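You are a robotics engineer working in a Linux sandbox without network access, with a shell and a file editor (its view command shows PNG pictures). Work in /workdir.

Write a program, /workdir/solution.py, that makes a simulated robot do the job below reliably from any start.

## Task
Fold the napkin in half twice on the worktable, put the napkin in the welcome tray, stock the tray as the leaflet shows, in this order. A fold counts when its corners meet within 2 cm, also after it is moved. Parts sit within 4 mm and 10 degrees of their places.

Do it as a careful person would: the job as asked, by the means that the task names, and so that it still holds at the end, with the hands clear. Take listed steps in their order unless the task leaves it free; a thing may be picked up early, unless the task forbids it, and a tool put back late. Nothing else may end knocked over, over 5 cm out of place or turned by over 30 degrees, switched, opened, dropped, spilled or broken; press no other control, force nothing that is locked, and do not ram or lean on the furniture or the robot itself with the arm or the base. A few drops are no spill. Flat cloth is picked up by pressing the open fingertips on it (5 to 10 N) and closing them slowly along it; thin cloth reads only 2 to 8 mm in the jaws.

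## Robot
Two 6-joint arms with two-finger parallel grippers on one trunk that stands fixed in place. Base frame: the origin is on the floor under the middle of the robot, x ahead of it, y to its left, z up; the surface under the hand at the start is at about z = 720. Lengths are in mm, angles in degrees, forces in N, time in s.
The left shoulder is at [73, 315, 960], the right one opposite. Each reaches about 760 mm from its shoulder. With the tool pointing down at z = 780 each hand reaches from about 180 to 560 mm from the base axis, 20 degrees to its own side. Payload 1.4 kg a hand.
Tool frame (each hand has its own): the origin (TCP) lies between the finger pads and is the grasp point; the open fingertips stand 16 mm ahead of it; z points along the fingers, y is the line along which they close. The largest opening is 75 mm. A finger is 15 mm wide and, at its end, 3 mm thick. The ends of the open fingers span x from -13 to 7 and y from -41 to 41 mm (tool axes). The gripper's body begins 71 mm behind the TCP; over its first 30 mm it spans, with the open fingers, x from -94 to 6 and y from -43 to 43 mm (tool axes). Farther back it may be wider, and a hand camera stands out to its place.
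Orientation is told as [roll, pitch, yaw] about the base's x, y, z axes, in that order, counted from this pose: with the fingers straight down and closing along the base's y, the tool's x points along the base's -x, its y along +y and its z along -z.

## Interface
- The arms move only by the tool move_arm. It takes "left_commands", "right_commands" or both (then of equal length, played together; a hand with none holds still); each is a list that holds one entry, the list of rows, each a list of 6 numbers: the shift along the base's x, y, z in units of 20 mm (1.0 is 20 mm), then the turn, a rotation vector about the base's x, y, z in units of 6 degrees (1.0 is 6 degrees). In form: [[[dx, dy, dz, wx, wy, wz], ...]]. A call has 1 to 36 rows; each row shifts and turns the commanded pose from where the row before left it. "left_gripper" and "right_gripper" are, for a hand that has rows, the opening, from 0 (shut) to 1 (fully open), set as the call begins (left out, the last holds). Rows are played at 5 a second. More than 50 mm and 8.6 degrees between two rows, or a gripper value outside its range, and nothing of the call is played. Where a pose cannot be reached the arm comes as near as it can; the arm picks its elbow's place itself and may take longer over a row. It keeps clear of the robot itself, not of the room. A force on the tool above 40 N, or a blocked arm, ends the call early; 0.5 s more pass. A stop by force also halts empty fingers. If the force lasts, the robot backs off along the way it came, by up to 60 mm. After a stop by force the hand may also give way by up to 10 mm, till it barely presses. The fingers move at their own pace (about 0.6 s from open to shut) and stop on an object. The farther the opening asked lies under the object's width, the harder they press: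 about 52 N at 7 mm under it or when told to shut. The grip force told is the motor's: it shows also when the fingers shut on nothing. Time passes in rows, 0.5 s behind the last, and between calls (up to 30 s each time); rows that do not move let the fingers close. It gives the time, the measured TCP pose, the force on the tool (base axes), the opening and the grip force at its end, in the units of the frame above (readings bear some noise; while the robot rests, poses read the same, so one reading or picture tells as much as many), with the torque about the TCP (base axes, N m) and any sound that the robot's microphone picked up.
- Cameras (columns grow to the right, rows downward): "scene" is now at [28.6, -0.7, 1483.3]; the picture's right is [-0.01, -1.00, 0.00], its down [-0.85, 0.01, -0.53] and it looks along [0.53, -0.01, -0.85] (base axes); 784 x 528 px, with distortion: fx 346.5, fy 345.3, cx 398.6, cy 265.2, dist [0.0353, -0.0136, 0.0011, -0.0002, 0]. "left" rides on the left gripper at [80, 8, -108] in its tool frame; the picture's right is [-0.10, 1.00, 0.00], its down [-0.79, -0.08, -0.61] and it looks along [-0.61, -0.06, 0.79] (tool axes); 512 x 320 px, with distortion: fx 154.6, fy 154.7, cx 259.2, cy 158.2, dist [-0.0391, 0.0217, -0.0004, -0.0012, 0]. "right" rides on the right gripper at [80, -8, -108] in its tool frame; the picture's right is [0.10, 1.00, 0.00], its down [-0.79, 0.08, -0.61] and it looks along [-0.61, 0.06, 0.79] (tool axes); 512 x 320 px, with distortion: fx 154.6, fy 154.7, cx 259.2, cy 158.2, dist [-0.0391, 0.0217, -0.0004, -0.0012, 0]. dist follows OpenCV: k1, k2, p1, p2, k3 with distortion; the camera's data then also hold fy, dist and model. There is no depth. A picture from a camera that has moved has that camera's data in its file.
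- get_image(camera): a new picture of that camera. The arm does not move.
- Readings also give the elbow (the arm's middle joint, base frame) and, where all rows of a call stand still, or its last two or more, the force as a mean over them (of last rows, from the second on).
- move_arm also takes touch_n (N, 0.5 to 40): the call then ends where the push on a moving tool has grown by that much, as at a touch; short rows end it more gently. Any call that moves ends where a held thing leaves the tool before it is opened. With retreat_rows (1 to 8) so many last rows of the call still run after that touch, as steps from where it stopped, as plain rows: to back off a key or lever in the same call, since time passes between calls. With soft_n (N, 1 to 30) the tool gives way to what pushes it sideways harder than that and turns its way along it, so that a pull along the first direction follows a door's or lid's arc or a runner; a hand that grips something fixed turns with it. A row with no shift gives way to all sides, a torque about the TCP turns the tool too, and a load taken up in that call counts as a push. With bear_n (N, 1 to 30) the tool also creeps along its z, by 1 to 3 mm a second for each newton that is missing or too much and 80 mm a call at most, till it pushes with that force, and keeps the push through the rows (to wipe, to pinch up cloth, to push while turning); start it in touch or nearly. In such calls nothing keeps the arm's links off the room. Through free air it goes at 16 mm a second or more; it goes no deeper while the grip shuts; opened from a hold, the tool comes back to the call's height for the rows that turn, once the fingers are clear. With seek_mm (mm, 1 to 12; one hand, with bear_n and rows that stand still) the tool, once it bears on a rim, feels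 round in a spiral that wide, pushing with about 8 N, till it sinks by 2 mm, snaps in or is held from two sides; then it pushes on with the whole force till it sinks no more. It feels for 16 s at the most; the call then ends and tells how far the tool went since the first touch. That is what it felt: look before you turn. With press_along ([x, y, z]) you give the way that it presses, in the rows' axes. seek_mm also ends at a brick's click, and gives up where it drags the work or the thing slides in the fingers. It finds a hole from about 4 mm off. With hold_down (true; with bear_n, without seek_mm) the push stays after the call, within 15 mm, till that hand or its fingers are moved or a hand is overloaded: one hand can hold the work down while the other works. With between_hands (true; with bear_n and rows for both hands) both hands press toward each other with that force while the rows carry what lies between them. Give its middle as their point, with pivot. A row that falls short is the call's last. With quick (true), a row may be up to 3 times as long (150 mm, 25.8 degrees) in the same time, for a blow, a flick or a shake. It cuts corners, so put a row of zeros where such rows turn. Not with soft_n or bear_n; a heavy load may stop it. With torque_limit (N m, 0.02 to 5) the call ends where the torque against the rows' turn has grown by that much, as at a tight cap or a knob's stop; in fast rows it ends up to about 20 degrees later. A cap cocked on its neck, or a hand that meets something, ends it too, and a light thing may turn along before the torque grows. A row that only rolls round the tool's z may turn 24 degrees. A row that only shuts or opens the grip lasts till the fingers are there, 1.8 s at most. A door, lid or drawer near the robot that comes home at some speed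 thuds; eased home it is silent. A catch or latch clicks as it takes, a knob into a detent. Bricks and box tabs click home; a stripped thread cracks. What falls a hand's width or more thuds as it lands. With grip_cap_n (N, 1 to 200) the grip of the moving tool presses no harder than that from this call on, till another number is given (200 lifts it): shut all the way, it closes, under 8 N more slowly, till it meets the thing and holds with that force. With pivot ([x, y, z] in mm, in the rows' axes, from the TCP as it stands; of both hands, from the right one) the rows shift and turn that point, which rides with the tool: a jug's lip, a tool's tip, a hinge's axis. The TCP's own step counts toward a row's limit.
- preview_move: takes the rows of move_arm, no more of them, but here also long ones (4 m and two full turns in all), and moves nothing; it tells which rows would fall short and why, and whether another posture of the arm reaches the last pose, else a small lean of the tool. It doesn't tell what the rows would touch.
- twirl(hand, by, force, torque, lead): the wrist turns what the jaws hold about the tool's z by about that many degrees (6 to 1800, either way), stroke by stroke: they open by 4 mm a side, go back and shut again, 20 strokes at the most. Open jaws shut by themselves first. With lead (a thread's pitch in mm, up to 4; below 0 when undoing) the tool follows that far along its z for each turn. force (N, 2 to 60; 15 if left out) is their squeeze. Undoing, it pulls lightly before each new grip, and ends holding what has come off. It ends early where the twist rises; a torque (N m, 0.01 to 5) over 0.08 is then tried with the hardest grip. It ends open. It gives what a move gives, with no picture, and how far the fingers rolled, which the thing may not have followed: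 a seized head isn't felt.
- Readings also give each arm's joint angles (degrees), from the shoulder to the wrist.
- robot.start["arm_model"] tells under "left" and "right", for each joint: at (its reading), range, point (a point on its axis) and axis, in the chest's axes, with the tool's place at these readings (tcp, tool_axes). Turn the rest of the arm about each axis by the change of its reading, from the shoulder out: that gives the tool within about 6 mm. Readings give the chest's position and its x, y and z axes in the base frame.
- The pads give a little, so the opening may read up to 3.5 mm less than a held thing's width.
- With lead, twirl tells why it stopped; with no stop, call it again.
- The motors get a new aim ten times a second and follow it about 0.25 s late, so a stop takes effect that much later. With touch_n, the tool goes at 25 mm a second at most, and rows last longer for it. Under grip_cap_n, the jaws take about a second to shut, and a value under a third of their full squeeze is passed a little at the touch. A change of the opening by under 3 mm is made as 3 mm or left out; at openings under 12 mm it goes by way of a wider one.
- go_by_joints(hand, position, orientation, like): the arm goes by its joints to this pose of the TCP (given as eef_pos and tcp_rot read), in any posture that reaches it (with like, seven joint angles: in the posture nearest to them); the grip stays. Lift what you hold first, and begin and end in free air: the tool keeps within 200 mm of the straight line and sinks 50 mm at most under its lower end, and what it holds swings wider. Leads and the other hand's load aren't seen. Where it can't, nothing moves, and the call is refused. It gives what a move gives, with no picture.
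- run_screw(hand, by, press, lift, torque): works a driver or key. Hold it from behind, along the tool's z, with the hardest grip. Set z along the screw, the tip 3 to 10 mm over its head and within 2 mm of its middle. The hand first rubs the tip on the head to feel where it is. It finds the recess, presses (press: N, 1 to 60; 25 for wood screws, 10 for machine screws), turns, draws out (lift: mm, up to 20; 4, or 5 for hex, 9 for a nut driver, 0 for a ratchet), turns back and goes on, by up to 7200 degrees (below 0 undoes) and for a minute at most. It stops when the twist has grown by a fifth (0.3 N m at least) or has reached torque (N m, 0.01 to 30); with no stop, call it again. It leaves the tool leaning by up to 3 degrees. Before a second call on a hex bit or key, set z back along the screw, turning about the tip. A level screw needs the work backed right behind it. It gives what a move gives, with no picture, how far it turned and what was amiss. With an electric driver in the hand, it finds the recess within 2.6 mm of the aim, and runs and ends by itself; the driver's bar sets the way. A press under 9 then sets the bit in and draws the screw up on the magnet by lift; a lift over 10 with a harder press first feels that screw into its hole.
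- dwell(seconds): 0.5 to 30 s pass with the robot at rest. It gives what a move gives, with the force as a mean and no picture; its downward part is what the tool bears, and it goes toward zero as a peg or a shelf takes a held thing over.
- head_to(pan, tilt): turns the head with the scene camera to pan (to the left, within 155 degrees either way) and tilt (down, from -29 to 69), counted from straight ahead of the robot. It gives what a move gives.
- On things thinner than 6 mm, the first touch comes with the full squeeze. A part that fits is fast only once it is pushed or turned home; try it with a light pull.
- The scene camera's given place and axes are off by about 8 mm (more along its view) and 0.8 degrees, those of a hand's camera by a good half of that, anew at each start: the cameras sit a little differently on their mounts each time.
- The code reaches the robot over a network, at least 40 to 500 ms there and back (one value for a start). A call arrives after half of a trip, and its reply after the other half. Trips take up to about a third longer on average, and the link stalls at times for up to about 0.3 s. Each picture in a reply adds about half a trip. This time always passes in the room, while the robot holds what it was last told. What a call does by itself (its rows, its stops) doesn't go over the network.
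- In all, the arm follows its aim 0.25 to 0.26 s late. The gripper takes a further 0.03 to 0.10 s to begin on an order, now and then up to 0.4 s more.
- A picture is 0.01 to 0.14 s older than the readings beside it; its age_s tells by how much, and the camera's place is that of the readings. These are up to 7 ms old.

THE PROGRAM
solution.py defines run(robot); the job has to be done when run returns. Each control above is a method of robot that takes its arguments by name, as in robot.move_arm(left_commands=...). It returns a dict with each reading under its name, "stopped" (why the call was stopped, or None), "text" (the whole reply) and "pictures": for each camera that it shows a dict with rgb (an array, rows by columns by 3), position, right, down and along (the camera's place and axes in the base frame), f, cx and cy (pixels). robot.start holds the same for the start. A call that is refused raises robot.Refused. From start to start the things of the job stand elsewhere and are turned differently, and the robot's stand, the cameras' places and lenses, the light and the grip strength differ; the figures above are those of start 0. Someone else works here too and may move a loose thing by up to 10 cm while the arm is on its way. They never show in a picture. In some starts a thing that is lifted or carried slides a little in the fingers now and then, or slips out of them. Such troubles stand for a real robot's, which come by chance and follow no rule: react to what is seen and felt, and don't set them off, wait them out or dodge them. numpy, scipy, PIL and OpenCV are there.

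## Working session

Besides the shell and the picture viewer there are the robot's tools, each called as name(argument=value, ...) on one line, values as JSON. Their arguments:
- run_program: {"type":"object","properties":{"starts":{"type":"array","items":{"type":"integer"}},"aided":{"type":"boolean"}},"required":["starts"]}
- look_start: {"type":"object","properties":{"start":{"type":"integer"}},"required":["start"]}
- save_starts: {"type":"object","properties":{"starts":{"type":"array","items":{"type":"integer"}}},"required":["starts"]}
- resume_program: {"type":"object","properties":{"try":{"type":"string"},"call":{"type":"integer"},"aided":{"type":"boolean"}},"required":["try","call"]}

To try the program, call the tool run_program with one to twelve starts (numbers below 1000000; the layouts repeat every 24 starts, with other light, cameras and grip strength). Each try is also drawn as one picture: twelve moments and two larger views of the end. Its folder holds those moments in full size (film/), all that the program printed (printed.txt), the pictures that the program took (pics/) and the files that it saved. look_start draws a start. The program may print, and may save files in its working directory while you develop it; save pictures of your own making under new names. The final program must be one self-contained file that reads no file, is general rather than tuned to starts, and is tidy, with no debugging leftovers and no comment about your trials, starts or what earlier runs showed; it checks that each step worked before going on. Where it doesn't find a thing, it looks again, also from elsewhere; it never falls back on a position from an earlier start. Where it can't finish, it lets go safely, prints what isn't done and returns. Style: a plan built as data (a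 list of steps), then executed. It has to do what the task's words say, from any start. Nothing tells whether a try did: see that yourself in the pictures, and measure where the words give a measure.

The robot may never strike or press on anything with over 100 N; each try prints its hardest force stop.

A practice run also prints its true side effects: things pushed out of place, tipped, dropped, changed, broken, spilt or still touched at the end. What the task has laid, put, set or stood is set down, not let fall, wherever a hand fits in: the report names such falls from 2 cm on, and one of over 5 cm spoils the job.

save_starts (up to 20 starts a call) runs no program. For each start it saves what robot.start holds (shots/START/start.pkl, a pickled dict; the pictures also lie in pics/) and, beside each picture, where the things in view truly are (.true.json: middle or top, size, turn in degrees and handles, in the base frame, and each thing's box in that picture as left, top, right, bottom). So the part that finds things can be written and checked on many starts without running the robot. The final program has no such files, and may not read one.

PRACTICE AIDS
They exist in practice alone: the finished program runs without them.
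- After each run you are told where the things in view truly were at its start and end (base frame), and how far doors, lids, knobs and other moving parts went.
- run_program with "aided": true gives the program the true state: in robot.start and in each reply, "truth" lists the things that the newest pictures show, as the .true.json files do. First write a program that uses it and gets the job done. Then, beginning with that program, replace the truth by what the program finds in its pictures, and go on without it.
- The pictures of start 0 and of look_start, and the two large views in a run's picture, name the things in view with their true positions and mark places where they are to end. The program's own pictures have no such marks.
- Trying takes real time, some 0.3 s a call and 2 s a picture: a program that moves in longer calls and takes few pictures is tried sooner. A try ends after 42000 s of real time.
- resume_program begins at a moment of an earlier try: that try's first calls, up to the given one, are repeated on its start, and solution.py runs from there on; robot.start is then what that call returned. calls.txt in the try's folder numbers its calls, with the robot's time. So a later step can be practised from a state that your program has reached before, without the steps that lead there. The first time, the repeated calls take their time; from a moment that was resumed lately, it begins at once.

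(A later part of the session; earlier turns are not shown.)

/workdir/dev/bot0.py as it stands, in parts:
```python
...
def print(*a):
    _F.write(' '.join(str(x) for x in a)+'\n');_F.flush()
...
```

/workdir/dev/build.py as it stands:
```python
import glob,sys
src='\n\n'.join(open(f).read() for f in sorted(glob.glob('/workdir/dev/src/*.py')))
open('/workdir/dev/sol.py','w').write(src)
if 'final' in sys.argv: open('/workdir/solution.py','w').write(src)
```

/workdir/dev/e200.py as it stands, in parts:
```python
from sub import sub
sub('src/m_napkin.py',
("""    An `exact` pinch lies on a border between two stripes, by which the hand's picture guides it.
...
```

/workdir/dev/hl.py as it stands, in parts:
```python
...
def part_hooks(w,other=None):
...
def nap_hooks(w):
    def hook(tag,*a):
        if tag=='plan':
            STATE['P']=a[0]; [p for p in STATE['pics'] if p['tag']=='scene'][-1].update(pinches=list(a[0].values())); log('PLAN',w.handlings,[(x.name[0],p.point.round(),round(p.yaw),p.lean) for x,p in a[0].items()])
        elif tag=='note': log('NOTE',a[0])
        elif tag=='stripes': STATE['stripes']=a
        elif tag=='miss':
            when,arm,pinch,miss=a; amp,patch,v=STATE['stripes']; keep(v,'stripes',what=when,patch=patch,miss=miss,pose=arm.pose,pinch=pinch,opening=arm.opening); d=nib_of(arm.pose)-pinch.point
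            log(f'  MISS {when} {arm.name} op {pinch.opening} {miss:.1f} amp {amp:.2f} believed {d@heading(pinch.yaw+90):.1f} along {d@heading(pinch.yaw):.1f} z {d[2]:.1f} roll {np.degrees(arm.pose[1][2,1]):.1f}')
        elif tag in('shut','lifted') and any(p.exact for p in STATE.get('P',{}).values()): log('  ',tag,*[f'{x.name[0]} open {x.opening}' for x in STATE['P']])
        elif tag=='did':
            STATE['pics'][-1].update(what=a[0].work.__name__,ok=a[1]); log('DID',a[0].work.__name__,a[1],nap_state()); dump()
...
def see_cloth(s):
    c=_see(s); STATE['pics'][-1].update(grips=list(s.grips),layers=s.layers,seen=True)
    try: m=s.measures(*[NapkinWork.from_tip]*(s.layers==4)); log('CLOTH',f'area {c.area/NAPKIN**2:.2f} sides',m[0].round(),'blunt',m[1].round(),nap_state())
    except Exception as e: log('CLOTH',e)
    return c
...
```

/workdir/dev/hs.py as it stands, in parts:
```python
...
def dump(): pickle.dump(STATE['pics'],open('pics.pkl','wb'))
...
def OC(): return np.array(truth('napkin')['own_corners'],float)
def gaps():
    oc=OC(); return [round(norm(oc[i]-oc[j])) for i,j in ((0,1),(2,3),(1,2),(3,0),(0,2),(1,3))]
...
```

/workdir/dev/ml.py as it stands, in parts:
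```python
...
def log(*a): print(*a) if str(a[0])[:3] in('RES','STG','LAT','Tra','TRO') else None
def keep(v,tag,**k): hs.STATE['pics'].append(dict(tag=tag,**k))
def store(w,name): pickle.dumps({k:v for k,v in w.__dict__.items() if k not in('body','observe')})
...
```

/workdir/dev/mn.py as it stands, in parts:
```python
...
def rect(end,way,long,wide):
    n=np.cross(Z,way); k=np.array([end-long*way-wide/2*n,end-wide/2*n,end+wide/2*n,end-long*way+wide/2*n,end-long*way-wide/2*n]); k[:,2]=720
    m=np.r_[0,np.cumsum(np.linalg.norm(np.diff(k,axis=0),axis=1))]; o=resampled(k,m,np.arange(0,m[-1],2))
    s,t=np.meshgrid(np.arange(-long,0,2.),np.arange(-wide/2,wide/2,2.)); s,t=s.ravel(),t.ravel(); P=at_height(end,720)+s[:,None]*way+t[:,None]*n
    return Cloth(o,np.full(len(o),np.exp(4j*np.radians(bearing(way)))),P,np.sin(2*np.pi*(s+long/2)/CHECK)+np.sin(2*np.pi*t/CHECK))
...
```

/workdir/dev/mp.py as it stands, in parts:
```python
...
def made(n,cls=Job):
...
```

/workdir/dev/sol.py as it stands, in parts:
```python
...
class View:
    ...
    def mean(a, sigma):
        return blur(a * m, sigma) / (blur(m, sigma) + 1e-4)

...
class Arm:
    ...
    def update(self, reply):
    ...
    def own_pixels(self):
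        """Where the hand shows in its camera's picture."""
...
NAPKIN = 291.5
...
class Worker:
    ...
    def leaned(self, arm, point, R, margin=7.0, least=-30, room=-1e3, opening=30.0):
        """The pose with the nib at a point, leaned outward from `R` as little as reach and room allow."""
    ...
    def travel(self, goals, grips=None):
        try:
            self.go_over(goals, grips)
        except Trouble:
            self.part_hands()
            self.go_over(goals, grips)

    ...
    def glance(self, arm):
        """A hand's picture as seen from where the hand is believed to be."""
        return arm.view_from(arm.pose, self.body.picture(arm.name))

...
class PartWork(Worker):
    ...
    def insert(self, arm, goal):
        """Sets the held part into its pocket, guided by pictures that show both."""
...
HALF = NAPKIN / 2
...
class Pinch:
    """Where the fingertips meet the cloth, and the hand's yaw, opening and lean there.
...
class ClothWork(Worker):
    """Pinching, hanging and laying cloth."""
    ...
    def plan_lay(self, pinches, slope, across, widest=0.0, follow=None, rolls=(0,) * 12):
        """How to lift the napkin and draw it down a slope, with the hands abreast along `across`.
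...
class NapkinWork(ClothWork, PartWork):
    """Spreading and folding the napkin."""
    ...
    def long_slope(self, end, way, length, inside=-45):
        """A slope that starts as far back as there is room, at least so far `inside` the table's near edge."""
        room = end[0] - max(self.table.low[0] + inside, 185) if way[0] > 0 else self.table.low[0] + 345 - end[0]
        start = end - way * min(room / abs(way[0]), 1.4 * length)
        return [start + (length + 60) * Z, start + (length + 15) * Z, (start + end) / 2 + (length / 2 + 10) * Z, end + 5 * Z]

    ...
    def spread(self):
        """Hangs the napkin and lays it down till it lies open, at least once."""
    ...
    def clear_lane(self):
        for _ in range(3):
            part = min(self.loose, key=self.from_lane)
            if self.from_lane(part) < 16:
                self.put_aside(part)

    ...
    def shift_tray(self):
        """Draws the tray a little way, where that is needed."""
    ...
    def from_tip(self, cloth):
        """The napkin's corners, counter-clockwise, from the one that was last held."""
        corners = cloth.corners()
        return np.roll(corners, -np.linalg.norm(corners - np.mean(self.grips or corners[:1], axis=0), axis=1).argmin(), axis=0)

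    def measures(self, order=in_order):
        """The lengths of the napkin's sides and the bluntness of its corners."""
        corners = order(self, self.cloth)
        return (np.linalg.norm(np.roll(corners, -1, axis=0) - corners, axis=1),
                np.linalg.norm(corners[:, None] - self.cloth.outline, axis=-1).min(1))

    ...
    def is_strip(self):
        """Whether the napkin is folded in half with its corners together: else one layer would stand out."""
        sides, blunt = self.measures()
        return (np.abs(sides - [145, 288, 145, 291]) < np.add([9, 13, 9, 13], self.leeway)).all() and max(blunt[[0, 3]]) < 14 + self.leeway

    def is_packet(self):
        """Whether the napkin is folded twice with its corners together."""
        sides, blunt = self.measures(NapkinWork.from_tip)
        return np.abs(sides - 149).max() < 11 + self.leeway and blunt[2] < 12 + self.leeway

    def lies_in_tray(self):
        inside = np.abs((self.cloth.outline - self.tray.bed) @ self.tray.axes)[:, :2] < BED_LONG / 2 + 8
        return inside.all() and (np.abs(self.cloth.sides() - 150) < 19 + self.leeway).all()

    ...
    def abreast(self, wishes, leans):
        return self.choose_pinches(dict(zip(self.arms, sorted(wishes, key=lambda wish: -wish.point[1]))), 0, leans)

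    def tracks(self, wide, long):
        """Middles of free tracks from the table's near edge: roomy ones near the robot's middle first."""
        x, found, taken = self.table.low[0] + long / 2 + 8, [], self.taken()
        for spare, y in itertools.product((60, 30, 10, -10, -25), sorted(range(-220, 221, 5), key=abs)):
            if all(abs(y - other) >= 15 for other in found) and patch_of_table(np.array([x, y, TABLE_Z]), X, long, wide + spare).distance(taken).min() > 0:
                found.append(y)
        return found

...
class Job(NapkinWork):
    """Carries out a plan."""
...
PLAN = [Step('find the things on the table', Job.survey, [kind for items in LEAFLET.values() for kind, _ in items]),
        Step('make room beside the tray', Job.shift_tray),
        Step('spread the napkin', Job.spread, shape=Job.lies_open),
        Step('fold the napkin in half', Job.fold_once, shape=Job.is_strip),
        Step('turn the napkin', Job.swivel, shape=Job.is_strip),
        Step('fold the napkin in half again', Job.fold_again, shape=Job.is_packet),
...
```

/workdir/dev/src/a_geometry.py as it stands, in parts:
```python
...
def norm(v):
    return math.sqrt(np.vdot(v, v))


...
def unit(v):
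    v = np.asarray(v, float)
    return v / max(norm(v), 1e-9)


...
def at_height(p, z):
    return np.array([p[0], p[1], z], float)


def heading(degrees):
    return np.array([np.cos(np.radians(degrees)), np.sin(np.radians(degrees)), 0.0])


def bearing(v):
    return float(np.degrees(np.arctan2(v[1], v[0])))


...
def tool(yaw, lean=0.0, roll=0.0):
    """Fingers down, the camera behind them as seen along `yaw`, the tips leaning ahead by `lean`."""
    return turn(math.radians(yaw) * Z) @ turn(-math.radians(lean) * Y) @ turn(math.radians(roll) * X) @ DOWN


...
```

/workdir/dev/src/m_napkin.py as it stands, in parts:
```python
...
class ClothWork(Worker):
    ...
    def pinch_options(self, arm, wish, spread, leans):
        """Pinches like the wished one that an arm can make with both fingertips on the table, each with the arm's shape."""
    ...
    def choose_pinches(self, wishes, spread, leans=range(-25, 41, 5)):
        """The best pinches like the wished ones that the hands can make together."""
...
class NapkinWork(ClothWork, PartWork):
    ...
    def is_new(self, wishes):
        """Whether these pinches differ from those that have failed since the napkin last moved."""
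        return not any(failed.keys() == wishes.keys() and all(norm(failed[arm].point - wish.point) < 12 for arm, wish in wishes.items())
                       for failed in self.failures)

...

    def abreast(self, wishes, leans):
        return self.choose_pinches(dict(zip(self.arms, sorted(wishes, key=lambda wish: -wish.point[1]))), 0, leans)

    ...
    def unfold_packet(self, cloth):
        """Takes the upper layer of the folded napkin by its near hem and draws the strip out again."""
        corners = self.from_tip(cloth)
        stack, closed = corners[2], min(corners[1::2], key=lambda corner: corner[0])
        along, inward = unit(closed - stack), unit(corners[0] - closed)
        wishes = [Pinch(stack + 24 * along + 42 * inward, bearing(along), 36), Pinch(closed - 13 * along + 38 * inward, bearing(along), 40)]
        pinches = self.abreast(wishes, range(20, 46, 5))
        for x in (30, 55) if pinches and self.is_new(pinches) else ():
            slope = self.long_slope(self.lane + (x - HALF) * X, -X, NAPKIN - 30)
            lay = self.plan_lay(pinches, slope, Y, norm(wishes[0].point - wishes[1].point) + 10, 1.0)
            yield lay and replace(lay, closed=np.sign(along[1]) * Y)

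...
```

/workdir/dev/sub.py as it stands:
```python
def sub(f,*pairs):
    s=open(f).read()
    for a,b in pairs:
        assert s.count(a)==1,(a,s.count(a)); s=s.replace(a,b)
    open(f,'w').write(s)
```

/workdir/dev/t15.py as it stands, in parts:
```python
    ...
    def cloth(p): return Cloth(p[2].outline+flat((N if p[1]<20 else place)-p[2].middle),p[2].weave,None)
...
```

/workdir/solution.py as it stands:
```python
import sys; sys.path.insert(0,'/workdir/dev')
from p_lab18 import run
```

```bash
cd /workdir/dev; cat p_lab14.py; echo ------; cat p_lab18.py; echo ------; cat ml.py; echo -----; cat mu.py; echo -----; cat mn.py; echo ----; cat l17.sh l13.sh
```

```text
import sys; sys.path.insert(0,'/workdir/dev')
from hl import *
import hs
LIMIT=3000
class Late(BaseException): pass
_o=Worker.observe
def observe(s):
    if time.time()-STATE['t0']>LIMIT: raise Late
    _o(s)
Worker.observe=observe
_c=Body.picture
def pic(s,c):
    if time.time()-STATE['t0']>LIMIT+200: raise Late
    return _c(s,c)
Body.picture=pic
def stored(f):
    def g(s,*a): store(s,f"{f.__name__}_{STATE['n']}"); return f(s,*a)
    g.__name__=f.__name__; return g
def stage_hooks(w,other):
    def hook(tag,*a):
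        other(tag,*a); P=list(STATE.get('P',{}).values())
        if tag=='hang' and w.layers>1 and (P[0].exact or P[0].anchor is not None) or tag in('lifted',) and P[0].squeeze<30:
            keep(w.body.picture('scene').placed(w.head.p,w.head.R),'stage',stage=tag,layers=w.layers,pinches=P,poses=[x.pose for x in STATE['P']],openings=[x.opening for x in STATE['P']])
            log('  STAGE',w.layers,tag,nap_state(),[x.opening for x in STATE['P']])
            if tag in('lifted',): keep(w.glance(*STATE['P']),'hstage',stage=tag)
    return hook
_i=Job.__init__
def init(s,robot): _i(s,robot); part_hooks(s,stage_hooks(s,nap_hooks(s)))
Job.__init__=init
def rehangs(w):
    P=w.choose_pinches({w.right:w.by_tip()},10,range(0,46,5)); far=np.clip(490,w.table.low[0]+215,w.table.low[0]+250)
    for dip,y,rolls in itertools.product(w.dips(),w.tracks(170,190)[:8],((0,0,0,20,20),(15,20,15,20,20))) if P else ():
        yield w.plan_lay(P,w.over_edge(np.array([far,y,TABLE_Z]),180,dip),Y,0.,1.0,rolls)
def fold_again(w):
    Job.fold_again(w); w.see_cloth()
    if not w.is_packet() and w.measures()[0].max()<190:
        STATE['pics'][-1].update(what='fold_again',ok=False); log('DID first False',nap_state()); w.lay(first(rehangs(w),'no rehang'))
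@guarded
def run(robot):
    w=Job(robot)
    try: w.carry_out([replace(st,work=stored(fold_again if st.work is Job.fold_again else st.work)) if st.shape else st for st in PLAN]); log('END')
    except Late: log('LATE')
------
import sys; sys.path.insert(0,'/workdir/dev')
from hl import *
import hs
LIMIT=1200
class Late(BaseException): pass
_o=Worker.observe
def observe(s):
    if time.time()-STATE['t0']>STATE.get('limit',LIMIT): raise Late
    _o(s)
Worker.observe=observe
def offs(tip):
    C=OC()[STATE['o']]; f=unit(flat(tip-C.mean(0))); D=C-C.mean(0); t=D@np.cross(Z,f)
    return f"{max(gaps())} t {t.round().astype(int).tolist()} r {(-D@f).round().astype(int).tolist()}"
def hoffs(w):
    C=OC()[STATE['o']]; f=unit((nib_of(w.right.pose)+OFF*0-C.mean(0))*[0,1,1]); D=C-C.mean(0)
    return f"{max(gaps())} t {(D@np.cross(f,X)).round().astype(int).tolist()} x {D[:,0].round().astype(int).tolist()}"
def pairs():
    C=OC()[STATE['o']]; u=unit(flat(C[2]+C[3]-C[0]-C[1])); v=np.cross(Z,u)
    return [[round(s*d@u),round(d@v)] for d,s in((C[1]-C[0],-1),(C[2]-C[3],1))]
class Lay2(Lay):
    def stop(s,middle,span,roll=0.0):
        lead=np.interp(middle[2]-720,[20,150],[0,s.high])*Z+np.interp(middle[0]-s.near,[0,100],[0,s.low])*X*(middle[2]<750)
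        return {arm:(middle+arm.side*span/2*s.across-arm.side*lead,turn(np.radians(roll)*Y)@R) for arm,(_,R) in s.rise[-1].items()}
def variant_lays(w,lay,name):
    near=w.table.low[0]; end,y,_=lay.slope[-1]; x0=lay.slope[0][0]
    if name=='A': yield lay; return
    z=dict(L=9,M=3)[name]
    for rolls in ((0,0,20,20,20,20),(0,0,0,20,20,20),(0,0,0,0,20,20),(30,35,30,20,20,20)):
      for back in (32,20):
        slope=[np.array([x,y,720+h]) for x,h in((x0,180),(x0,75),(near-back,z+5),(near+25,z),(end-60,z),(end,min(z,6)))]
        L=Lay2(lay.pinches,lay.rise,lay.across,lay.widest,slope,rolls); L.low,L.high,L.near=7,22,near; yield L
def variant_lay(w,lay,name,span):
    return next((L for m in (11.,7.,3.) for L in variant_lays(w,lay,name) if w.can_hold(L.descent(span),m)),None)
def peek(w,arm,corner,tag):
    yaw=bearing(corner-arm.chain.base)
    w.travel({arm:w.leaned(arm,at_height(corner+32*heading(yaw),765),tool(yaw))},{arm:75}); keep(w.glance(arm),tag,hand=arm.own_pixels(),corner=corner,cloth=w.cloth,grips=list(w.grips),o=STATE['o'],tray=w.tray)
@guarded
def run(robot):
    w=Job(robot); other=nap_hooks(w)
    def shot(name,text=True):
        keep(w.glance(w.left),'hstage',stage=name)
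        if text: log('RES lay',name,hoffs(w) if name[0]=='h' else offs(nib_of(w.right.pose)))
    def hook(tag,*a):
        other(tag,*a); P=STATE.get('P',{})
        if not any(p.ridge for p in P.values()): return
        if tag=='lifted': shot(tag,False); log('STG',pairs())
        if tag=='hang': shot('hA')
        if tag=='laid':
            last,span=a; shot(STATE['first']); log('RES z',[round(nib_of(x.pose)[2]-720) for x in w.arms],last.rolls[2])
            for name in [n for n in ORDER if n!=STATE['first']]:
                L=variant_lay(w,STATE['lay'],name,span); way=X
                up=L and [L.stop(at_height(last.slope[-1]-k*way,720+z),span) for k,z in((15,70),(60,180))]
                if not L or not w.can_hold(up,3.0): log('RES lay',name,'no'); continue
                w.carry(up+L.descent(span)[:1],pace=24,rest=3,loaded=True)
                w.carry(L.descent(span)[1:],pace=18,loaded=True); shot(name); last=L; log('RES z',[round(nib_of(x.pose)[2]-720) for x in w.arms],last.rolls[2])
    ORDER=['LMA','ALM','MAL'][startno()%3]; _lay=ClothWork.lay
    def lay(w,L):
        if any(p.ridge for p in L.pinches.values()):
            V=variant_lay(w,L,ORDER[0],L.widest-8); STATE.update(lay=L,first=ORDER[0] if V else 'A'); L=V or L
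        _lay(w,L)
    ClothWork.lay=lay
    part_hooks(w,hook)
    def did(f):
        store(w,f"{f.__name__}_{STATE['n']}"); f()
        if f==w.fold_again: shot('off',False)
        w.see_cloth(); STATE['pics'][-1].update(what=f.__name__,o=STATE['o'])
    try:
        for st in PLAN[:2]: st.work(w,*st.arguments)
        while True:
            w.spread(); C=OC(); m=C.mean(0); STATE['o']=[int(((C-m)@[x,y,0]).argmax()) for x,y in((-1,-1),(1,-1),(1,1),(-1,1))]; STATE['pics'][-1].update(what='spread')
            if time.time()-STATE['t0']>LIMIT-170: raise Late
            did(w.fold_once); log('RES strip',w.is_strip(),sorted(gaps())[:2],pairs())
            if sorted(gaps())[1]<25: break
        STATE['limit']=LIMIT+1200; did(w.swivel)
        did(w.fold_again); log('RES packet',w.is_packet(),offs(w.grips[0])); dump()
        tip,_,corner,_=w.from_tip(w.cloth); peek(w,w.left,corner,'peek'); f=unit(tip-corner)
    except Late: log('LATE')
------
"""dry run of a lab on the mock: ml.py LAB N"""
import mn; from mn import *
import importlib,os,hl,hs
lab=importlib.import_module(sys.argv[1]); n=int(sys.argv[2]); box={}
_made=mn.made; hs.STATE['pics'].append(dict(tag='scene')); hl.log=lambda *a:None
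def grab(n,J): box['w'],box['m']=_made(n,J); box['J']=J; box['w'].carry_out=lambda p:None; return box['w'],box['m']
mn.made=grab; mn.one(n); w=box['w']; del w.carry_out
os.makedirs(f'/tmp/ml_start{n}',exist_ok=True); os.chdir(f'/tmp/ml_start{n}')
hs.STATE['truth']=[dict(name='napkin',centre=[400,0,720],own_corners=[[400,0,720],[405,0,720],[405,5,720],[400,5,720]])]
def log(*a): print(*a) if str(a[0])[:3] in('RES','STG','LAT','Tra','TRO') else None
def keep(v,tag,**k): hs.STATE['pics'].append(dict(tag=tag,**k))
def store(w,name): pickle.dumps({k:v for k,v in w.__dict__.items() if k not in('body','observe')})
for M in(lab,hl,hs): M.log,M.keep,M.store=log,keep,store
hs.STATE['stripes']=(0,None,None); keep(None,'scene'); lab.Job=lambda r:w; lab.PLAN=[replace(PLAN[0],work=lambda *a:None)]+PLAN[1:]; Arm.own_pixels=lambda s:None
lab.run(box['m']); print(w.note,box['m'].report())
-----
"""feasibility of unfolding and turning on the mock"""
from mn import *
def two(n):
    w,m=made(n); sol.HOOK=lambda *a:None; w.shift_tray(); w.see_cloth(); w.clear_lane(); near=w.table.low[0]; out=[f'{n} near {near:.0f}']
    def plan(name,stale=0):
        t=time.time()
        try: L=next(filter(None,w.spreads(stale)),None)
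        except Exception: return out.append(traceback.format_exc()[-300:])
        out.append(f"{name}:"+(' '.join(str((p.point-w.cloth.middle)[:2].round().astype(int).tolist()).replace(' ','')+f'o{p.opening:.0f}' for p in L.pinches.values())+(' away' if L.slope[-1][0]>L.slope[0][0] else ' tow') if L else 'NONE')+f' {time.time()-t:.0f}s')
    y=w.tracks(HALF,210)[0]; w.cloth=rect(np.array([near+215,y,720]),X,148,148); w.layers=4; w.grips=[np.array([near+210,y-58,725])]; plan('P')
    w.cloth=rect(w.lane-140*X,-X,285,146); w.layers=2; w.grips=[w.cloth.middle-70*Y]; plan('S')
    w.cloth=rect(w.lane+140*X,X,280,280); w.layers=1; w.grips=[w.lane+[135,s*135,0] for s in(1,-1)]; plan('T',2)
    return ' | '.join(out)
if __name__=='__main__':
    with Pool(2) as P:
        for r in P.imap(two,[int(a) for a in sys.argv[1:]] or sorted(H)): print(r[:400],flush=True)
-----
"""mock run of the napkin steps on the stored head pictures"""
from mp import *
def rect(end,way,long,wide):
    n=np.cross(Z,way); k=np.array([end-long*way-wide/2*n,end-wide/2*n,end+wide/2*n,end-long*way+wide/2*n,end-long*way-wide/2*n]); k[:,2]=720
    m=np.r_[0,np.cumsum(np.linalg.norm(np.diff(k,axis=0),axis=1))]; o=resampled(k,m,np.arange(0,m[-1],2))
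    s,t=np.meshgrid(np.arange(-long,0,2.),np.arange(-wide/2,wide/2,2.)); s,t=s.ravel(),t.ravel(); P=at_height(end,720)+s[:,None]*way+t[:,None]*n
    return Cloth(o,np.full(len(o),np.exp(4j*np.radians(bearing(way)))),P,np.sin(2*np.pi*(s+long/2)/CHECK)+np.sin(2*np.pi*t/CHECK))
def diamond(end,way): u=heading(bearing(way)+45); return rect(end-80*way+74*u,u,148,148)
def ypl(R): a=Rotation.from_matrix(R@DOWN.T).as_euler('xyz',degrees=True); return np.array([a[2],-a[1],a[0]])
def one(n):
    t0=time.time()
    class J(Job):
        def lay(s,lay):
            m.held=1.5; m.cur=None; super().lay(lay); end=lay.slope[-1]; way=unit(flat(end-lay.slope[-2])); ex=next(iter(lay.pinches.values())).exact; s.note.append(f'lay{len(lay.pinches)}{"e"*ex}@{end[:2]}')
            if not ex: s.cloth=rect(end+8*way,way,285,289) if len(lay.pinches)==2 else rect(end,way,230,200)
            elif s.layers==1: s.cloth=rect(end+5*way,way,143,288)
            else:
                s.cloth=rect(end+20*way,way,148,148); s.note.append(str([p.lean for p in lay.pinches.values()]))
        def swivel(s):
            super().swivel(); c=np.mean([nib_of(a.pose) for a in s.arms],axis=0); d=flat(s.grips[0]-c); s.cloth=rect(at_height(c,720)+72*unit(d),unit(d),143,288); s.note.append(f'swivel {bearing(d):.0f}')
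        def put_in_tray(s):
            m.held=5; P,plan=next(s.drags(s.right),(None,None)); super().put_in_tray(); way=unit(flat(s.grips[0]-s.tray.bed)); s.cloth=diamond(s.tray.bed+80*way,way); p=P[s.right]; s.note.append(f'tray lean {p.lean} way {bearing(way):.0f} askew {wrap(bearing(way)-s.tray.yaw-45,90):.0f}')
    w,m=made(n,J)
    def hook(tag,*a):
        if tag=='trouble':
            w.note.append('!'+str(a[0]))
            if len(w.note)>14: raise KeyboardInterrupt
        if tag=='did' and not a[1]: w.note.append('NO '+a[0].text)
    sol.HOOK=hook
    try: w.carry_out([replace(st,work=getattr(J,st.work.__name__)) for st in PLAN[1:7]]) 
    except (Trouble,KeyboardInterrupt) as e: w.note.append('FAIL '+str(e))
    except Exception: w.note.append(traceback.format_exc()[-500:])
    return f'{n}: cpu {time.time()-t0:.0f} '+' | '.join(w.note)+' '+m.report()
if __name__=='__main__':
    with Pool(2) as P:
        for r in P.imap(one,[int(a) for a in sys.argv[1:]] or sorted(H)): print(r[:700],flush=True)
----
for d in ../runs/$1_*; do echo -n "== ${d##*start} "; grep -E "\] (RES|STG|LATE)|Error|Trouble:" $d/log.txt | sed -E 's/^\[[^]]*\] +//; s/RES (packet|tray|lay)/\n   \1/; s/RES |STG //; s/lay //; s/,//g; s/\[\[/(/; s/\]\]/)/; s/\] \[/|/' | cut -c1-100 | tr '\n' ';' | sed 's/;;/\n/g'; echo; done
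#!/bin/bash
for d in /workdir/runs/$1_*; do echo "== ${d##*start}: $(grep -E "DID|TRIAL|TROUBLE|LATE|Error" $d/log.txt | sed -E 's/^\[([0-9]+)[^]]*\] DID spread/\1 sp/; s/^\[[^]]*\]//; s/ +/ /g; s/DID |TRIAL |fold_|stopped in //g; s/ xy.*//; s/(sp [A-Za-z]+) gaps.*/\1/; s/gaps //; s/the commanded.*//; s/True/+/; s/False/-/; s/ ?[23][0-9][0-9][],]//g; s/TROUBLE (.{40}).*/!\1/' | tr '\n' ';' | cut -c1-520)"; done
```

```bash
cd /workdir/dev; sed -i "s/log('PLAN',w.handlings,/log('PLAN',w.layers,/" hl.py; python build.py; cat > t213.py <<'E'
from mn import *
def two(n):
    w,m=made(n); sol.HOOK=lambda *a:None; w.shift_tray(); w.see_cloth(); w.clear_lane(); near=w.table.low[0]; out=[f'{n} near {near:.0f} lane {w.lane[:2]}']
    y=w.tracks(HALF,210)[0]; w.cloth=cloth=rect(np.array([near+215,y,720]),X,148,148); w.layers=4; w.grips=[np.array([near+210,y-58,725])]
    corners = w.from_tip(cloth); out.append(f'y {y}')
    stack, closed = corners[2], min(corners[1::2], key=lambda corner: corner[0])
    along, inward = unit(closed - stack), unit(corners[0] - closed)
    wishes = [Pinch(stack + 24 * along + 42 * inward, bearing(along), 36), Pinch(closed - 13 * along + 38 * inward, bearing(along), 40)]
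    pinches = w.abreast(wishes, range(20, 46, 5)); out.append(str(pinches and [(p.yaw,p.lean) for p in pinches.values()]))
    if pinches:
      for yy in (w.lane[1],y,(y+w.lane[1])/2):
        for x in (30,55,80):
          for fol in (1.0,None):
            slope = w.long_slope(np.array([w.lane[0],yy,720]) + (x - HALF) * X, -X, NAPKIN - 30)
            out.append(f'{yy:.0f}/{x}/{fol}:'+str(int(bool(w.plan_lay(pinches, slope, Y, norm(wishes[0].point - wishes[1].point) + 10, fol)))))
    return ' '.join(out)
if __name__=='__main__':
    with Pool(2) as P:
        for r in P.imap(two,[1,2,12,0]): print(r[:600],flush=True)
E
timeout 500 python t213.py
```

```text
1 near 265 lane [433. -44.] y 0 None
2 near 310 lane [478.  88.] y 0 [(-90.0, 35), (90.00000000000001, 35)] 88/30/1.0:0 88/30/None:1 88/55/1.0:0 88/55/None:1 88/80/1.0:0 88/80/None:1 0/30/1.0:1 0/30/None:1 0/55/1.0:1 0/55/None:1 0/80/1.0:1 0/80/None:1 44/30/1.0:1 44/30/None:1 44/55/1.0:1 44/55/None:1 44/80/1.0:1 44/80/None:1
12 near 316 lane [484. 108.] y 25 [(-90.0, 35), (90.0, 35)] 108/30/1.0:0 108/30/None:1 108/55/1.0:0 108/55/None:1 108/80/1.0:0 108/80/None:1 25/30/1.0:1 25/30/None:1 25/55/1.0:1 25/55/None:1 25/80/1.0:1 25/80/None:1 66/30/1.0:1 66/30/None:1 66/55/1.0:1 66/55/None:1 66/80/1.0:1 66/80/None:1
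0 near 271 lane [439.  52.] y 0 [(-90.0, 35), (90.0, 35)] 52/30/1.0:1 52/30/None:0 52/55/1.0:1 52/55/None:1 52/80/1.0:1 52/80/None:1 0/30/1.0:1 0/30/None:0 0/55/1.0:1 0/55/None:1 0/80/1.0:1 0/80/None:1 26/30/1.0:1 26/30/None:0 26/55/1.0:1 26/55/None:1 26/80/1.0:1 26/80/None:1
```

```bash
cd /workdir/dev; python - <<'E'
from sub import sub
sub('src/m_napkin.py',("""        for x in (30, 55) if pinches and self.is_new(pinches) else ():
            slope = self.long_slope(self.lane + (x - HALF) * X, -X, NAPKIN - 30)
""","""        for share, x in itertools.product((0.5, 1, 0), (30, 55)) if pinches and self.is_new(pinches) else ():
            slope = self.long_slope(self.lane + [x - HALF, share * (cloth.middle - self.lane)[1], 0], -X, NAPKIN - 30)
"""))
E
python build.py; cat > t213.py <<'E'
from mn import *
def two(n):
    w,m=made(n); sol.HOOK=lambda *a:None; w.shift_tray(); w.see_cloth(); w.clear_lane(); near=w.table.low[0]; out=[f'{n} near {near:.0f} lane {w.lane[:2]}']
    for dx in (195,215,230):
      for y in w.tracks(HALF,210)[:3]:
        w.cloth=cloth=rect(np.array([near+dx,y,720]),X,148,148); w.layers=4; w.grips=[np.array([near+210,y-58,725])]; out.append(f'\n dx {dx} y {y}')
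        corners = w.from_tip(cloth)
        stack, closed = corners[2], min(corners[1::2], key=lambda corner: corner[0])
        along, inward = unit(closed - stack), unit(corners[0] - closed)
        wishes = [Pinch(stack + 24 * along + 42 * inward, bearing(along), 36), Pinch(closed - 13 * along + 38 * inward, bearing(along), 40)]
        pinches = w.abreast(wishes, range(20, 46, 5)); out.append(str(pinches and [(p.yaw,p.lean) for p in pinches.values()]))
        out.append(str([[(round(p.yaw),p.lean) for p,_ in w.pinch_options(a,x,0,range(20,56,5))] for a,x in zip(w.arms,wishes)]))
    return ' '.join(out)
print(two(1)[:2500])
E
timeout 500 python t213.py
```

```text
1 near 265 lane [433. -44.] 
 dx 195 y 0 [(-90.0, 45), (90.0, 25)] [[(-90, 20), (-90, 45)], [(90, 20), (90, 25), (90, 30), (90, 35), (90, 40), (90, 45), (90, 50), (90, 55)]] 
 dx 195 y -15 [(-90.00000000000001, 20), (90.0, 45)] [[(-90, 20)], [(90, 20), (90, 25), (90, 30), (90, 35), (90, 40), (90, 45), (90, 50), (90, 55)]] 
 dx 195 y 15 [(-89.99999999999999, 35), (90.00000000000001, 35)] [[(-90, 20), (-90, 25), (-90, 30), (-90, 35)], [(90, 20), (90, 25), (90, 30), (90, 35), (90, 40), (90, 45), (90, 50), (90, 55)]] 
 dx 215 y 0 None [[], [(90, 20), (90, 25), (90, 30), (90, 35), (90, 40), (90, 45), (90, 50), (90, 55)]] 
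 dx 215 y -15 None [[], [(90, 20), (90, 25), (90, 30), (90, 35), (90, 40), (90, 45), (90, 50), (90, 55)]] 
 dx 215 y 15 [(-90.0, 35), (90.0, 35)] [[(-90, 20), (-90, 30), (-90, 35)], [(90, 20), (90, 25), (90, 30), (90, 35), (90, 40), (90, 45), (90, 50), (90, 55)]] 
 dx 230 y 0 None [[], [(90, 20), (90, 25), (90, 30), (90, 35), (90, 40), (90, 45), (90, 50), (90, 55)]] 
 dx 230 y -15 None [[], [(90, 20), (90, 25), (90, 30), (90, 35), (90, 40), (90, 45), (90, 50), (90, 55)]] 
 dx 230 y 15 [(-90.0, 30), (90.0, 40)] [[(-90, 20), (-90, 25), (-90, 30)], [(90, 20), (90, 25), (90, 30), (90, 35), (90, 40), (90, 45), (90, 50), (90, 55)]]
```

```bash
cd /workdir/dev; python - <<'E'
from sub import sub
sub('src/m_napkin.py',("""    def abreast(self, wishes, leans):
        return self.choose_pinches(dict(zip(self.arms, sorted(wishes, key=lambda wish: -wish.point[1]))), 0, leans)""","""    def abreast(self, wishes, leans, spread=0):
        return self.choose_pinches(dict(zip(self.arms, sorted(wishes, key=lambda wish: -wish.point[1]))), spread, leans)"""),
("pinches = self.abreast(wishes, range(20, 46, 5))\n","pinches = self.abreast(wishes, range(20, 46, 5), 20)\n"))
E
python build.py; timeout 560 python mu.py 1 2 12 7 14 16 8 4
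```

```text
1 near 265 | P:[-32,50]o36 [-36,-61]o40 tow 0s | S:[-119,45]o36 [118,45]o36 away 0s | T:[-127,127]o50 [127,127]o50 away 0s
2 near 310 | P:[-32,50]o36 [-36,-61]o40 tow 0s | S:[118,45]o36 [-119,45]o36 tow 0s | T:[127,-127]o50 [-127,-127]o50 away 0s
12 near 316 | P:[-32,50]o36 [-36,-61]o40 tow 0s | S:[118,45]o36 [-119,45]o36 tow 0s | T:[127,-127]o50 [-127,-127]o50 away 0s
7 near 323 | P:[-32,50]o36 [-36,-61]o40 tow 0s | S:[-119,45]o36 [118,45]o36 away 0s | T:[-127,127]o50 [127,127]o50 away 0s
14 near 215 | P:[-32,50]o36 [-36,-61]o40 tow 0s | S:[-119,45]o36 [118,45]o36 away 0s | T:[-127,127]o50 [127,127]o50 away 0s
16 near 215 | P:[-32,50]o36 [-36,-61]o40 tow 0s | S:[-119,45]o36 [118,45]o36 away 0s | T:[127,-127]o50 [-127,-127]o50 away 0s
8 near 262 | P:[-32,50]o36 [-36,-61]o40 tow 0s | S:[-119,45]o36 [118,45]o36 away 0s | T:[-127,127]o50 [127,127]o50 away 0s
4 near 324 | P:[-32,50]o36 [-36,-61]o40 tow 0s | S:[-119,45]o36 [118,45]o36 away 0s | T:[-127,-127]o50 [127,-127]o50 tow 0s
```

```bash
cd /workdir/dev; cat src/g_cloth.py; cat t199.py; cat hs.py | head -80
```

```text
# ---------------------------------------------------------------- seeing the napkin

NAPKIN = 291.5
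CHECK = 27.3


@dataclass
class Bend:
    """A convex bend of an outline: its point, the ways along the outline from it, and its angle."""
    point: np.ndarray
    ahead: np.ndarray
    behind: np.ndarray
    angle: float
    index: int

    @property
    def inward(self):
        return heading(bearing(self.ahead) + self.angle / 2)

    @property
    def hold(self):
        """Where to pinch it, and the hand's yaw."""
        inset = np.clip(19 / np.tan(np.radians(self.angle / 2)), 15, 38)
        return self.point + inset * self.inward, bearing(self.inward)


@dataclass
class Cloth:
    """The napkin's outline on the table, counter-clockwise, a point every two millimetres.

    `weave` holds, for each point, four times the direction of the checks beside it as a complex number.
    `redness` is the pattern at the `points` inside the outline.
    """
    outline: np.ndarray
    weave: np.ndarray
    points: np.ndarray
    redness: np.ndarray

    def phase(self, point, across):
        """How far a point lies beyond the middle of the nearest red stripe, counted along `across`."""
        d = self.points - point
        weights = np.exp(-(d @ across / 20) ** 2 / 2 - (d @ np.cross(Z, across) / 25) ** 2 / 2)
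        return -np.angle((weights * self.redness) @ np.exp(2j * np.pi * (d @ across) / CHECK)) * CHECK / (2 * np.pi)

    def on_border(self, points, across):
        """The points moved along `across` onto the nearest border between a red and a white stripe."""
        phases = np.array([self.phase(point, across) for point in points])
        border = np.sign(np.sin(2 * np.pi * phases / CHECK).sum()) * CHECK / 4
        return [point + wrap(border - phase, CHECK) * across for point, phase in zip(points, phases)]

    @property
    def area(self):
        return cv2.contourArea(self.outline[:, :2].astype(np.float32))

    @property
    def middle(self):
        m = cv2.moments(self.outline[:, :2].astype(np.float32))
        return np.array([m['m10'] / m['m00'], m['m01'] / m['m00'], TABLE_Z])

    def corners(self):
        """The corners of the four straight sides that fit the outline best: near right, far right, far left, near left."""
        box = cv2.boxPoints(cv2.minAreaRect(self.outline[:, :2].astype(np.float32))).astype(float)
        box = np.c_[box, np.full(4, TABLE_Z)]
        box = box[np.argsort([bearing(p - box.mean(0)) for p in box])]
        sides, tangents = [], np.roll(self.outline, -2, axis=0) - np.roll(self.outline, 2, axis=0)
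        for a, b in zip(box, np.roll(box, -1, axis=0)):
            u = unit(b - a)
            n = np.cross(Z, u)
            s, d = (self.outline - a) @ u, (self.outline - a) @ n
            near = (np.abs(s / norm(b - a) - 0.5) < 0.42) & (d < 0.4 * np.abs((box - a) @ n).max()) & (tangents @ u > 6.5)
            slope, offset = np.polyfit(s[near], d[near], 1) if near.sum() > 5 else (0, 0)
            sides.append((a + offset * n, u + slope * n))
        return np.array([p + u * np.linalg.lstsq(np.c_[u, -v], q - p, rcond=None)[0][0]
                         for (p, u), (q, v) in zip(sides[-1:] + sides[:-1], sides)])

    def sides(self):
        """The lengths of the right, far, left and near side."""
        corners = self.corners()
        return np.linalg.norm(np.roll(corners, -1, axis=0) - corners, axis=1)

    def bends(self):
        n = 14
        ahead, behind = (np.roll(self.outline, k, axis=0) - self.outline for k in (-n, n))
        angles = np.degrees(np.arctan2(np.cross(ahead, behind)[:, 2], (ahead * behind).sum(1))) % 360
        bends = []
        for i in np.flatnonzero((angles == ndimage.minimum_filter1d(angles, 2 * n + 1, mode='wrap')) & (angles < 165)):
            sides = [self.outline.take(i + way * np.arange(4, 24), axis=0, mode='wrap') for way in (1, -1)]
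            u, v = (unit(side[10:].mean(0) - side[:10].mean(0)) for side in sides)
            along = np.linalg.lstsq(np.c_[u, -v], sides[1].mean(0) - sides[0].mean(0), rcond=None)[0][0]
            tip = sides[0].mean(0) + along * u - self.outline[i]
            bends.append(Bend(self.outline[i] + unit(tip) * min(norm(tip), 6), u, v, (bearing(v) - bearing(u)) % 360, i))
        return [bend for bend in bends if bend.angle < 165]

    def alignment(self, indices, way):
        """How well the checks beside these points of the outline follow a direction, from -1 to 1."""
        return (self.weave.take(indices, mode='wrap') * np.exp(-4j * np.radians(bearing(way)))).real.mean()

    def squareness(self, bend):
        """How much a bend looks like one of the napkin's own corners, from 0 to 1."""
        steps = np.arange(4, 24)
        aligned = min(self.alignment(bend.index + steps, bend.ahead), self.alignment(bend.index - steps, bend.behind))
        return np.clip(aligned / 0.6, 0, 1) * np.clip((35 - abs(bend.angle - 88)) / 20, 0, 1)

    def hems(self):
        """Stretches of the outline between two bends as (merit, start, end). Long, straight ones along the checks are best."""
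        found = []
        for a, b in itertools.permutations(self.bends(), 2):
            chord = b.point - a.point
            part = np.arange(a.index, a.index + (b.index - a.index) % len(self.outline)) % len(self.outline)
            if 110 < norm(chord) < 1.25 * NAPKIN and 2 * len(part) < 1.5 * norm(chord):
                off = np.abs((self.outline[part] - a.point) @ np.cross(Z, unit(chord)))
                merit = norm(chord) * (0.3 + 0.7 * self.alignment(part, chord)) - 2.5 * off.mean()
                merit += sum(50 * self.squareness(bend) - 0.4 * max(bend.angle - 100, 0) for bend in (a, b))
                found.append((merit - 3 * max(norm(chord) - NAPKIN - 14, 0), a, b))
        return sorted(found, key=lambda hem: -hem[0])

    def far_sides(self):
        """For a heap: pairs of bends, far enough apart for two hands, as (merit, right, left). The farthest are best."""
        return [(2 * (a.point[0] + b.point[0]), a, b) for a, b in itertools.permutations(self.bends(), 2)
                if b.point[1] - a.point[1] > 105]


def stripe_phase(view, hidden_by, point, across):
    """How far a point of flat cloth lies beyond the middle of the nearest red stripe in a hand's picture."""
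    s, d = np.meshgrid(np.arange(-1.5 * CHECK, 1.5 * CHECK + 0.1, 0.5), np.arange(-14, 15.0))
    uv = view.project(point + s[..., None] * across + d[..., None] * np.cross(Z, across))
    L, shown = logs(sample(view.rgb, uv)), sample(hidden_by.astype(np.float32), uv) < 0.01
    waves = np.stack([np.ones_like(s), np.cos(2 * np.pi * s / CHECK), np.sin(2 * np.pi * s / CHECK)], -1)
    _, cos, sin = np.linalg.lstsq(waves[shown], (L[..., 0] - L[..., 1])[shown], rcond=None)[0]
    HOOK('stripes', math.hypot(cos, sin), sample(view.rgb, uv) * shown[..., None], view)
    if math.hypot(cos, sin) < 0.03:
        raise Trouble('the napkin is not where it was seen')
    return -math.atan2(sin, cos) * CHECK / (2 * np.pi)


def find_cloth(view, table, ignored, height):
    """The largest patch of red and white checks on the table, outside the `ignored` cells; None if there is none."""
    points = table.points + (height - TABLE_Z) * Z
    uv = view.project(points)
    L = logs(sample(view.rgb.astype(np.float32), uv))
    red, yellow = blur(L[..., 0] - L[..., 1], 0.5), blur(L[..., 1] - L[..., 2], 0.6)
    wood = table.known & view.shows(uv)
    paler = np.median(yellow[wood]) - yellow
    pale = (paler > 0.165) & (L.max(-1) > 3.7) & view.shows(uv) & ~ignored
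    checks = shrink(pale & (red > np.median(red[wood]) + 0.3), 1)
    count, labels, stats, _ = cv2.connectedComponentsWithStats(shrink(grow(pale & grow(checks, 15), 1), 2).astype(np.uint8))
    if count < 2 or stats[1:, 4].max() * CELL ** 2 < 6000:
        return None
    core = ndimage.binary_fill_holes(grow(labels == 1 + stats[1:, 4].argmax(), 2) & pale)
    around = grow(core, 12) & ~grow(core, 6) & ~pale & ~ignored
    white = shrink(core, 1) & (red < local_mean(red, shrink(core, 1), 6))
    level = local_mean(yellow, around, 8)
    share = (level - yellow) / np.maximum(level - local_mean(yellow, white, 6), 0.1)
    mask = ndimage.binary_fill_holes(shrink(core, 2) | grow(core, 5) & (share > 0.5) & ~ignored)
    mask = grow(shrink(mask, 1), 1)
    fine = cv2.resize(blur(mask, 0.8), None, fx=2, fy=2) > 0.5
    contour = max(cv2.findContours(fine.astype(np.uint8), cv2.RETR_EXTERNAL, cv2.CHAIN_APPROX_NONE)[0], key=len)[:, 0]
    line = table.low + (contour[:, ::-1] - 0.5) * CELL / 2
    line = ndimage.gaussian_filter1d(line, 1.5, axis=0, mode='wrap')
    if cv2.contourArea(line.astype(np.float32), True) < 0:
        line = line[::-1]
    marks = np.r_[0, np.cumsum(np.linalg.norm(np.diff(line, axis=0), axis=1))]
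    line = resampled(line, marks, np.arange(0, marks[-1], 2))
    cells = tuple(np.clip((line - table.low) / CELL, 0, np.array(mask.shape) - 1).astype(int).T)
    inner = shrink(mask, 1)
    pattern = (red - local_mean(red, inner, 5)) * inner
    ways, power = np.arange(0, 180, 15), []
    for way in ways:
        phase = points @ heading(way) * 2 * np.pi / CHECK
        power.append(blur(blur(pattern * np.cos(phase), 6) ** 2 + blur(pattern * np.sin(phase), 6) ** 2, 4)[cells])
    weave = np.exp(4j * np.radians(ways)) @ power / (np.sum(power, axis=0) + 1e-9)
    weave /= np.abs(weave) + 0.15
    return Cloth(np.c_[line, np.full(len(line), TABLE_Z)], weave, table.points[inner], pattern[inner])
from vw import *
ims=[]
for r in sys.argv[1:]:
    P=load(r+'*')
    for p in P:
        if p['tag'] in('peek','oblique'):
            v=p['view']; c=at_height(p['corner'],724 if len([q for q in P if q['tag']=='peek' and q['n']<p['n']])==0 or p['tag']=='oblique' else 730)
            if p['tag']=='peek': im=top(p,c,55,.4,z=c[2],label=r[-4:],mark=False)
            else:
                u,w=v.project(c).round().astype(int); im=cv2.resize(cv2.getRectSubPix(v.rgb,(130,130),(float(u),float(w+20))),(275,275),interpolation=cv2.INTER_CUBIC)[::-1,::-1]
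            ims.append(im)
    while len(ims)%3: ims.append(0*ims[0])
sheet(ims,6)
"""dev harness: logging wrappers round the built module"""
import sys,pickle,time,os,traceback
sys.path.insert(0,'/workdir/dev')
import sol
from sol import *
np.set_printoptions(precision=1,suppress=True,linewidth=200)
_F=None; STATE=dict(n=0,t=0,truth=None,t0=time.time(),pics=[])
def log(*a):
    global _F
    if _F is None: _F=open('log.txt','w')
    _F.write(f"[{STATE['n']} {STATE['t']:.0f}s {time.time()-STATE['t0']:.0f}r] "+' '.join(str(x) for x in a)+'\n');_F.flush()
_call=Body.call
def call(self,control,**k):
    r=_call(self,control,**k); STATE['n']+=1; self.last=r if 'left_eef_pos' in r else getattr(self,'last',None); STATE['t']=r.get('time_s',STATE['t'])
    if r.get('truth') is not None: STATE['truth']=r['truth']
    if control!='preview_move':
      for l in r['text'].split('\n'):
        if any(w in l for w in('reach','sound','touch','left the','slip','heard')): log('   !',l[:160])
    if r['stopped']: log('   stopped',r['stopped'])
    return r
Body.call=call
def truth(name):
    T=[t for t in STATE['truth'] or [] if t['name']==name and 'centre' in t]
    return T[0] if T else None
def ypl(R):
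    a=Rotation.from_matrix(R@DOWN.T).as_euler('xyz',degrees=True); return np.array([a[2],-a[1],a[0]])
def keep(view,tag,**k):
    P=STATE['pics']; P.append(dict(n=STATE['n'],view=view,tag=tag,truth=STATE['truth'],**k))
    if len(P)>6:
        p=P[-6]; p['view']=v=copy.copy(p['view']); v.rgb=None
        if 'raw' in p: p['raw']=v=copy.copy(p['raw']); v.rgb=None
        if p.get('cloth') is not None: p['cloth']=replace(p['cloth'],points=p['cloth'].points.astype('f4'),redness=p['cloth'].redness.astype('f2'))
        if p.get('hand') is not None: p['hand']=np.packbits(p['hand'])
        if 'patch' in p: p['patch']=p['patch'].astype('u1')
_pic=Body.picture
def picture(s,c):
    v=_pic(s,c); v.file=f"{STATE['n']:03d}_{c}.png"; return v
Body.picture=picture
_look=Body.look
def look(self,arm,*a,**k):
    v=_look(self,arm,*a,**k); fit,w,g,sp=self.last_fit
    log(f'  look {arm.name} fit {fit:.2f} innov',w.p-g.p,np.degrees(turn_of(w.R@g.R.T)),'resid',w.p-v.p,'at',arm.pose[0],ypl(arm.pose[1]),'mount',arm.mount,f'{arm.tip_match:.2f}')
    keep(v,arm.name,pose=arm.pose,read=arm.read,opening=arm.opening,fit=fit,raw=w)
    return v
Body.look=look
def dump(): pickle.dump(STATE['pics'],open('pics.pkl','wb'))
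def guarded(f):
    def run(robot):
        if 'arm_model' not in robot.start:
            pass
        try: f(robot)
        except Exception: log(traceback.format_exc()); print('EXC',traceback.format_exc()[-300:])
        finally: dump()
    return run

def setup(robot):
    """aided dev start: park, level, map in the true frame"""
    b=Body(robot)
    b.play({a:a.along_joints(a.joints(park(a))) for a in b.arms}); b.call('head_to',pan=0,tilt=58)
    head,mid=level_on_table(b.picture('scene'))
    off=flat(mid-[t for t in STATE['truth'] if t['name']=='worktable'][0]['top'][:2]); log('map off',off)
    head=head.moved(-off); M=TableMap(mid-off[:2])
    t=truth('welcome tray'); d=(M.points-t['centre'])@turn(np.radians(t['yaw'])*Z)
    cov=(abs(d[...,0])<140)&(abs(d[...,1])<200); M.add(head,cov)
    return b,head,M,cov
def park(a): return np.array([150,a.side*555,1000.]),tool(a.side*70,10)
def startno(): return int(os.getcwd().split('start')[-1])

def tsolids():
    if STATE.get('sid') is not STATE['all']: STATE['sid']=STATE['all']; STATE['sol']=_tsolids()
    return STATE['sol']
def _tsolids():
    out=[]
    for t in STATE['all']:
        if 'centre' in t and 'size' in t and t['name']!='napkin':
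            R=turn(np.radians(t['yaw'])*Z); h=np.array(t['size'])/2; c=np.array(t['centre'])
            if t.get('tilt',0)>45: h=np.array([h[2],h[2],h[0]]) if 'flask' not in t['name'] else np.array([45,45,20])
            if t['name']=='welcome tray': out+=Tray(c,t['yaw']).solids(); continue
            if 'leaflet' in t['name']: out.append(Solid(c+[50,0,0],R,h-[0,50,0])); continue
            out.append(Solid(c,R,h))
```

```bash
cd /workdir/dev; cat > p_lab19.py <<'E'
import sys; sys.path.insert(0,'/workdir/dev')
from hl import *
import hs
LIMIT=float(os.environ.get('LABLIMIT',2900))
class Late(BaseException): pass
_s=ClothWork.see_cloth
def see(s):
    if time.time()-STATE['t0']>STATE.get('limit',LIMIT): raise Late
    return _s(s)
ClothWork.see_cloth=see
def peek(w,tag):
    corner=w.from_tip(w.cloth)[2]
    for arm in sorted(w.arms,key=lambda a:-a.side*corner[1]):
        try:
            yaw=bearing(corner-arm.chain.base)
            w.travel({arm:w.leaned(arm,at_height(corner+32*heading(yaw),765),tool(yaw))},{arm:75})
            keep(w.glance(arm),'peek',where=tag,hand=arm.own_pixels(),corner=corner,cloth=w.cloth,grips=list(w.grips),o=STATE['o'],tray=w.tray,arm=arm.name); return
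        except Trouble as t: log('RES nopeek',t)
@guarded
def run(robot):
    w=Job(robot); part_hooks(w,nap_hooks(w))
    def did(f):
        store(w,f"{f.__name__}_{STATE['n']}"); f(); w.see_cloth(); STATE['pics'][-1].update(what=f.__name__,o=STATE['o'])
    try:
        for st in PLAN[:2]: st.work(w,*st.arguments)
        while True:
            try:
                STATE['limit']=LIMIT-300; store(w,f"spread_{STATE['n']}")
                w.spread(); C=OC(); m=C.mean(0); STATE['o']=[int(((C-m)@[x,y,0]).argmax()) for x,y in((-1,-1),(1,-1),(1,1),(-1,1))]; STATE['pics'][-1].update(what='spread')
                log('RES spread',STATE['n']); STATE['limit']=LIMIT+100
                did(w.fold_once); log('RES strip',w.is_strip(),sorted(gaps())[:2]); dump()
                if not w.is_strip(): continue
                did(w.swivel); log('RES swivel',w.is_strip(),sorted(gaps())[:2])
                if not w.is_strip(): continue
                did(w.fold_again); g=max(gaps()); log('RES packet',w.is_packet(),g,*[m.round() for m in w.measures(NapkinWork.from_tip)])
                if g<60: peek(w,'table')
                dump()
                if g<=23:
                    w.see_cloth(); did(w.put_in_tray); log('RES tray',w.lies_in_tray(),max(gaps()),*[m.round() for m in w.measures(NapkinWork.from_tip)]); peek(w,'tray'); dump()
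            except Trouble as t: log('RES trouble',t)
    except Late: log('LATE',STATE['n'])
E
LABLIMIT=330 timeout 300 python ml.py p_lab19 0 2>&1 | sed 's/ gap .*//' | cut -c1-400 | head -40; printf "import sys; sys.path.insert(0,'/workdir/dev')\nfrom p_lab19 import run\n" > ../solution.py
```

```text
RES spread 36
RES strip True [5, 5]
RES swivel True [5, 5]
RES packet True 7 [148. 148. 148. 148.] [0. 0. 0. 0.]
RES tray True 7 [148. 148. 148. 148.] [0. 0. 0. 0.]
RES spread 137
RES strip True [5, 5]
RES swivel True [5, 5]
RES packet True 7 [148. 148. 148. 148.] [0. 0. 0. 0.]
RES tray True 7 [148. 148. 148. 148.] [0. 0. 0. 0.]
RES spread 238
RES strip True [5, 5]
RES swivel True [5, 5]
RES packet True 7 [148. 148. 148. 148.] [0. 0. 0. 0.]
RES tray True 7 [148. 148. 148. 148.] [0. 0. 0. 0.]
RES spread 339
RES strip True [5, 5]
RES swivel True [5, 5]
RES packet True 7 [148. 148. 148. 148.] [0. 0. 0. 0.]
RES tray True 7 [148. 148. 148. 148.] [0. 0. 0. 0.]
LATE 403
['lay2@[577.  52.]', 'lay2e@[506.  35.]', 'swivel -95', 'lay2e@[481.   0.]', '[35, 35]', 'tray lean 5 way -60 askew -2', 'lay1@[562. -51.]', 'lay2@[577.  52.]', 'lay2e@[506.  35.]', 'swivel -95', 'lay2e@[481.   0.]', '[35, 35]', 'tray lean 5 way -60 askew -2', 'lay1@[562. -51.]', 'lay2@[577.  52.]', 'lay2e@[506.  35.]', 'swivel -95', 'lay2e@[481.   0.]', '[35, 35]', 'tray lean 5 way -60 askew -2',
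```

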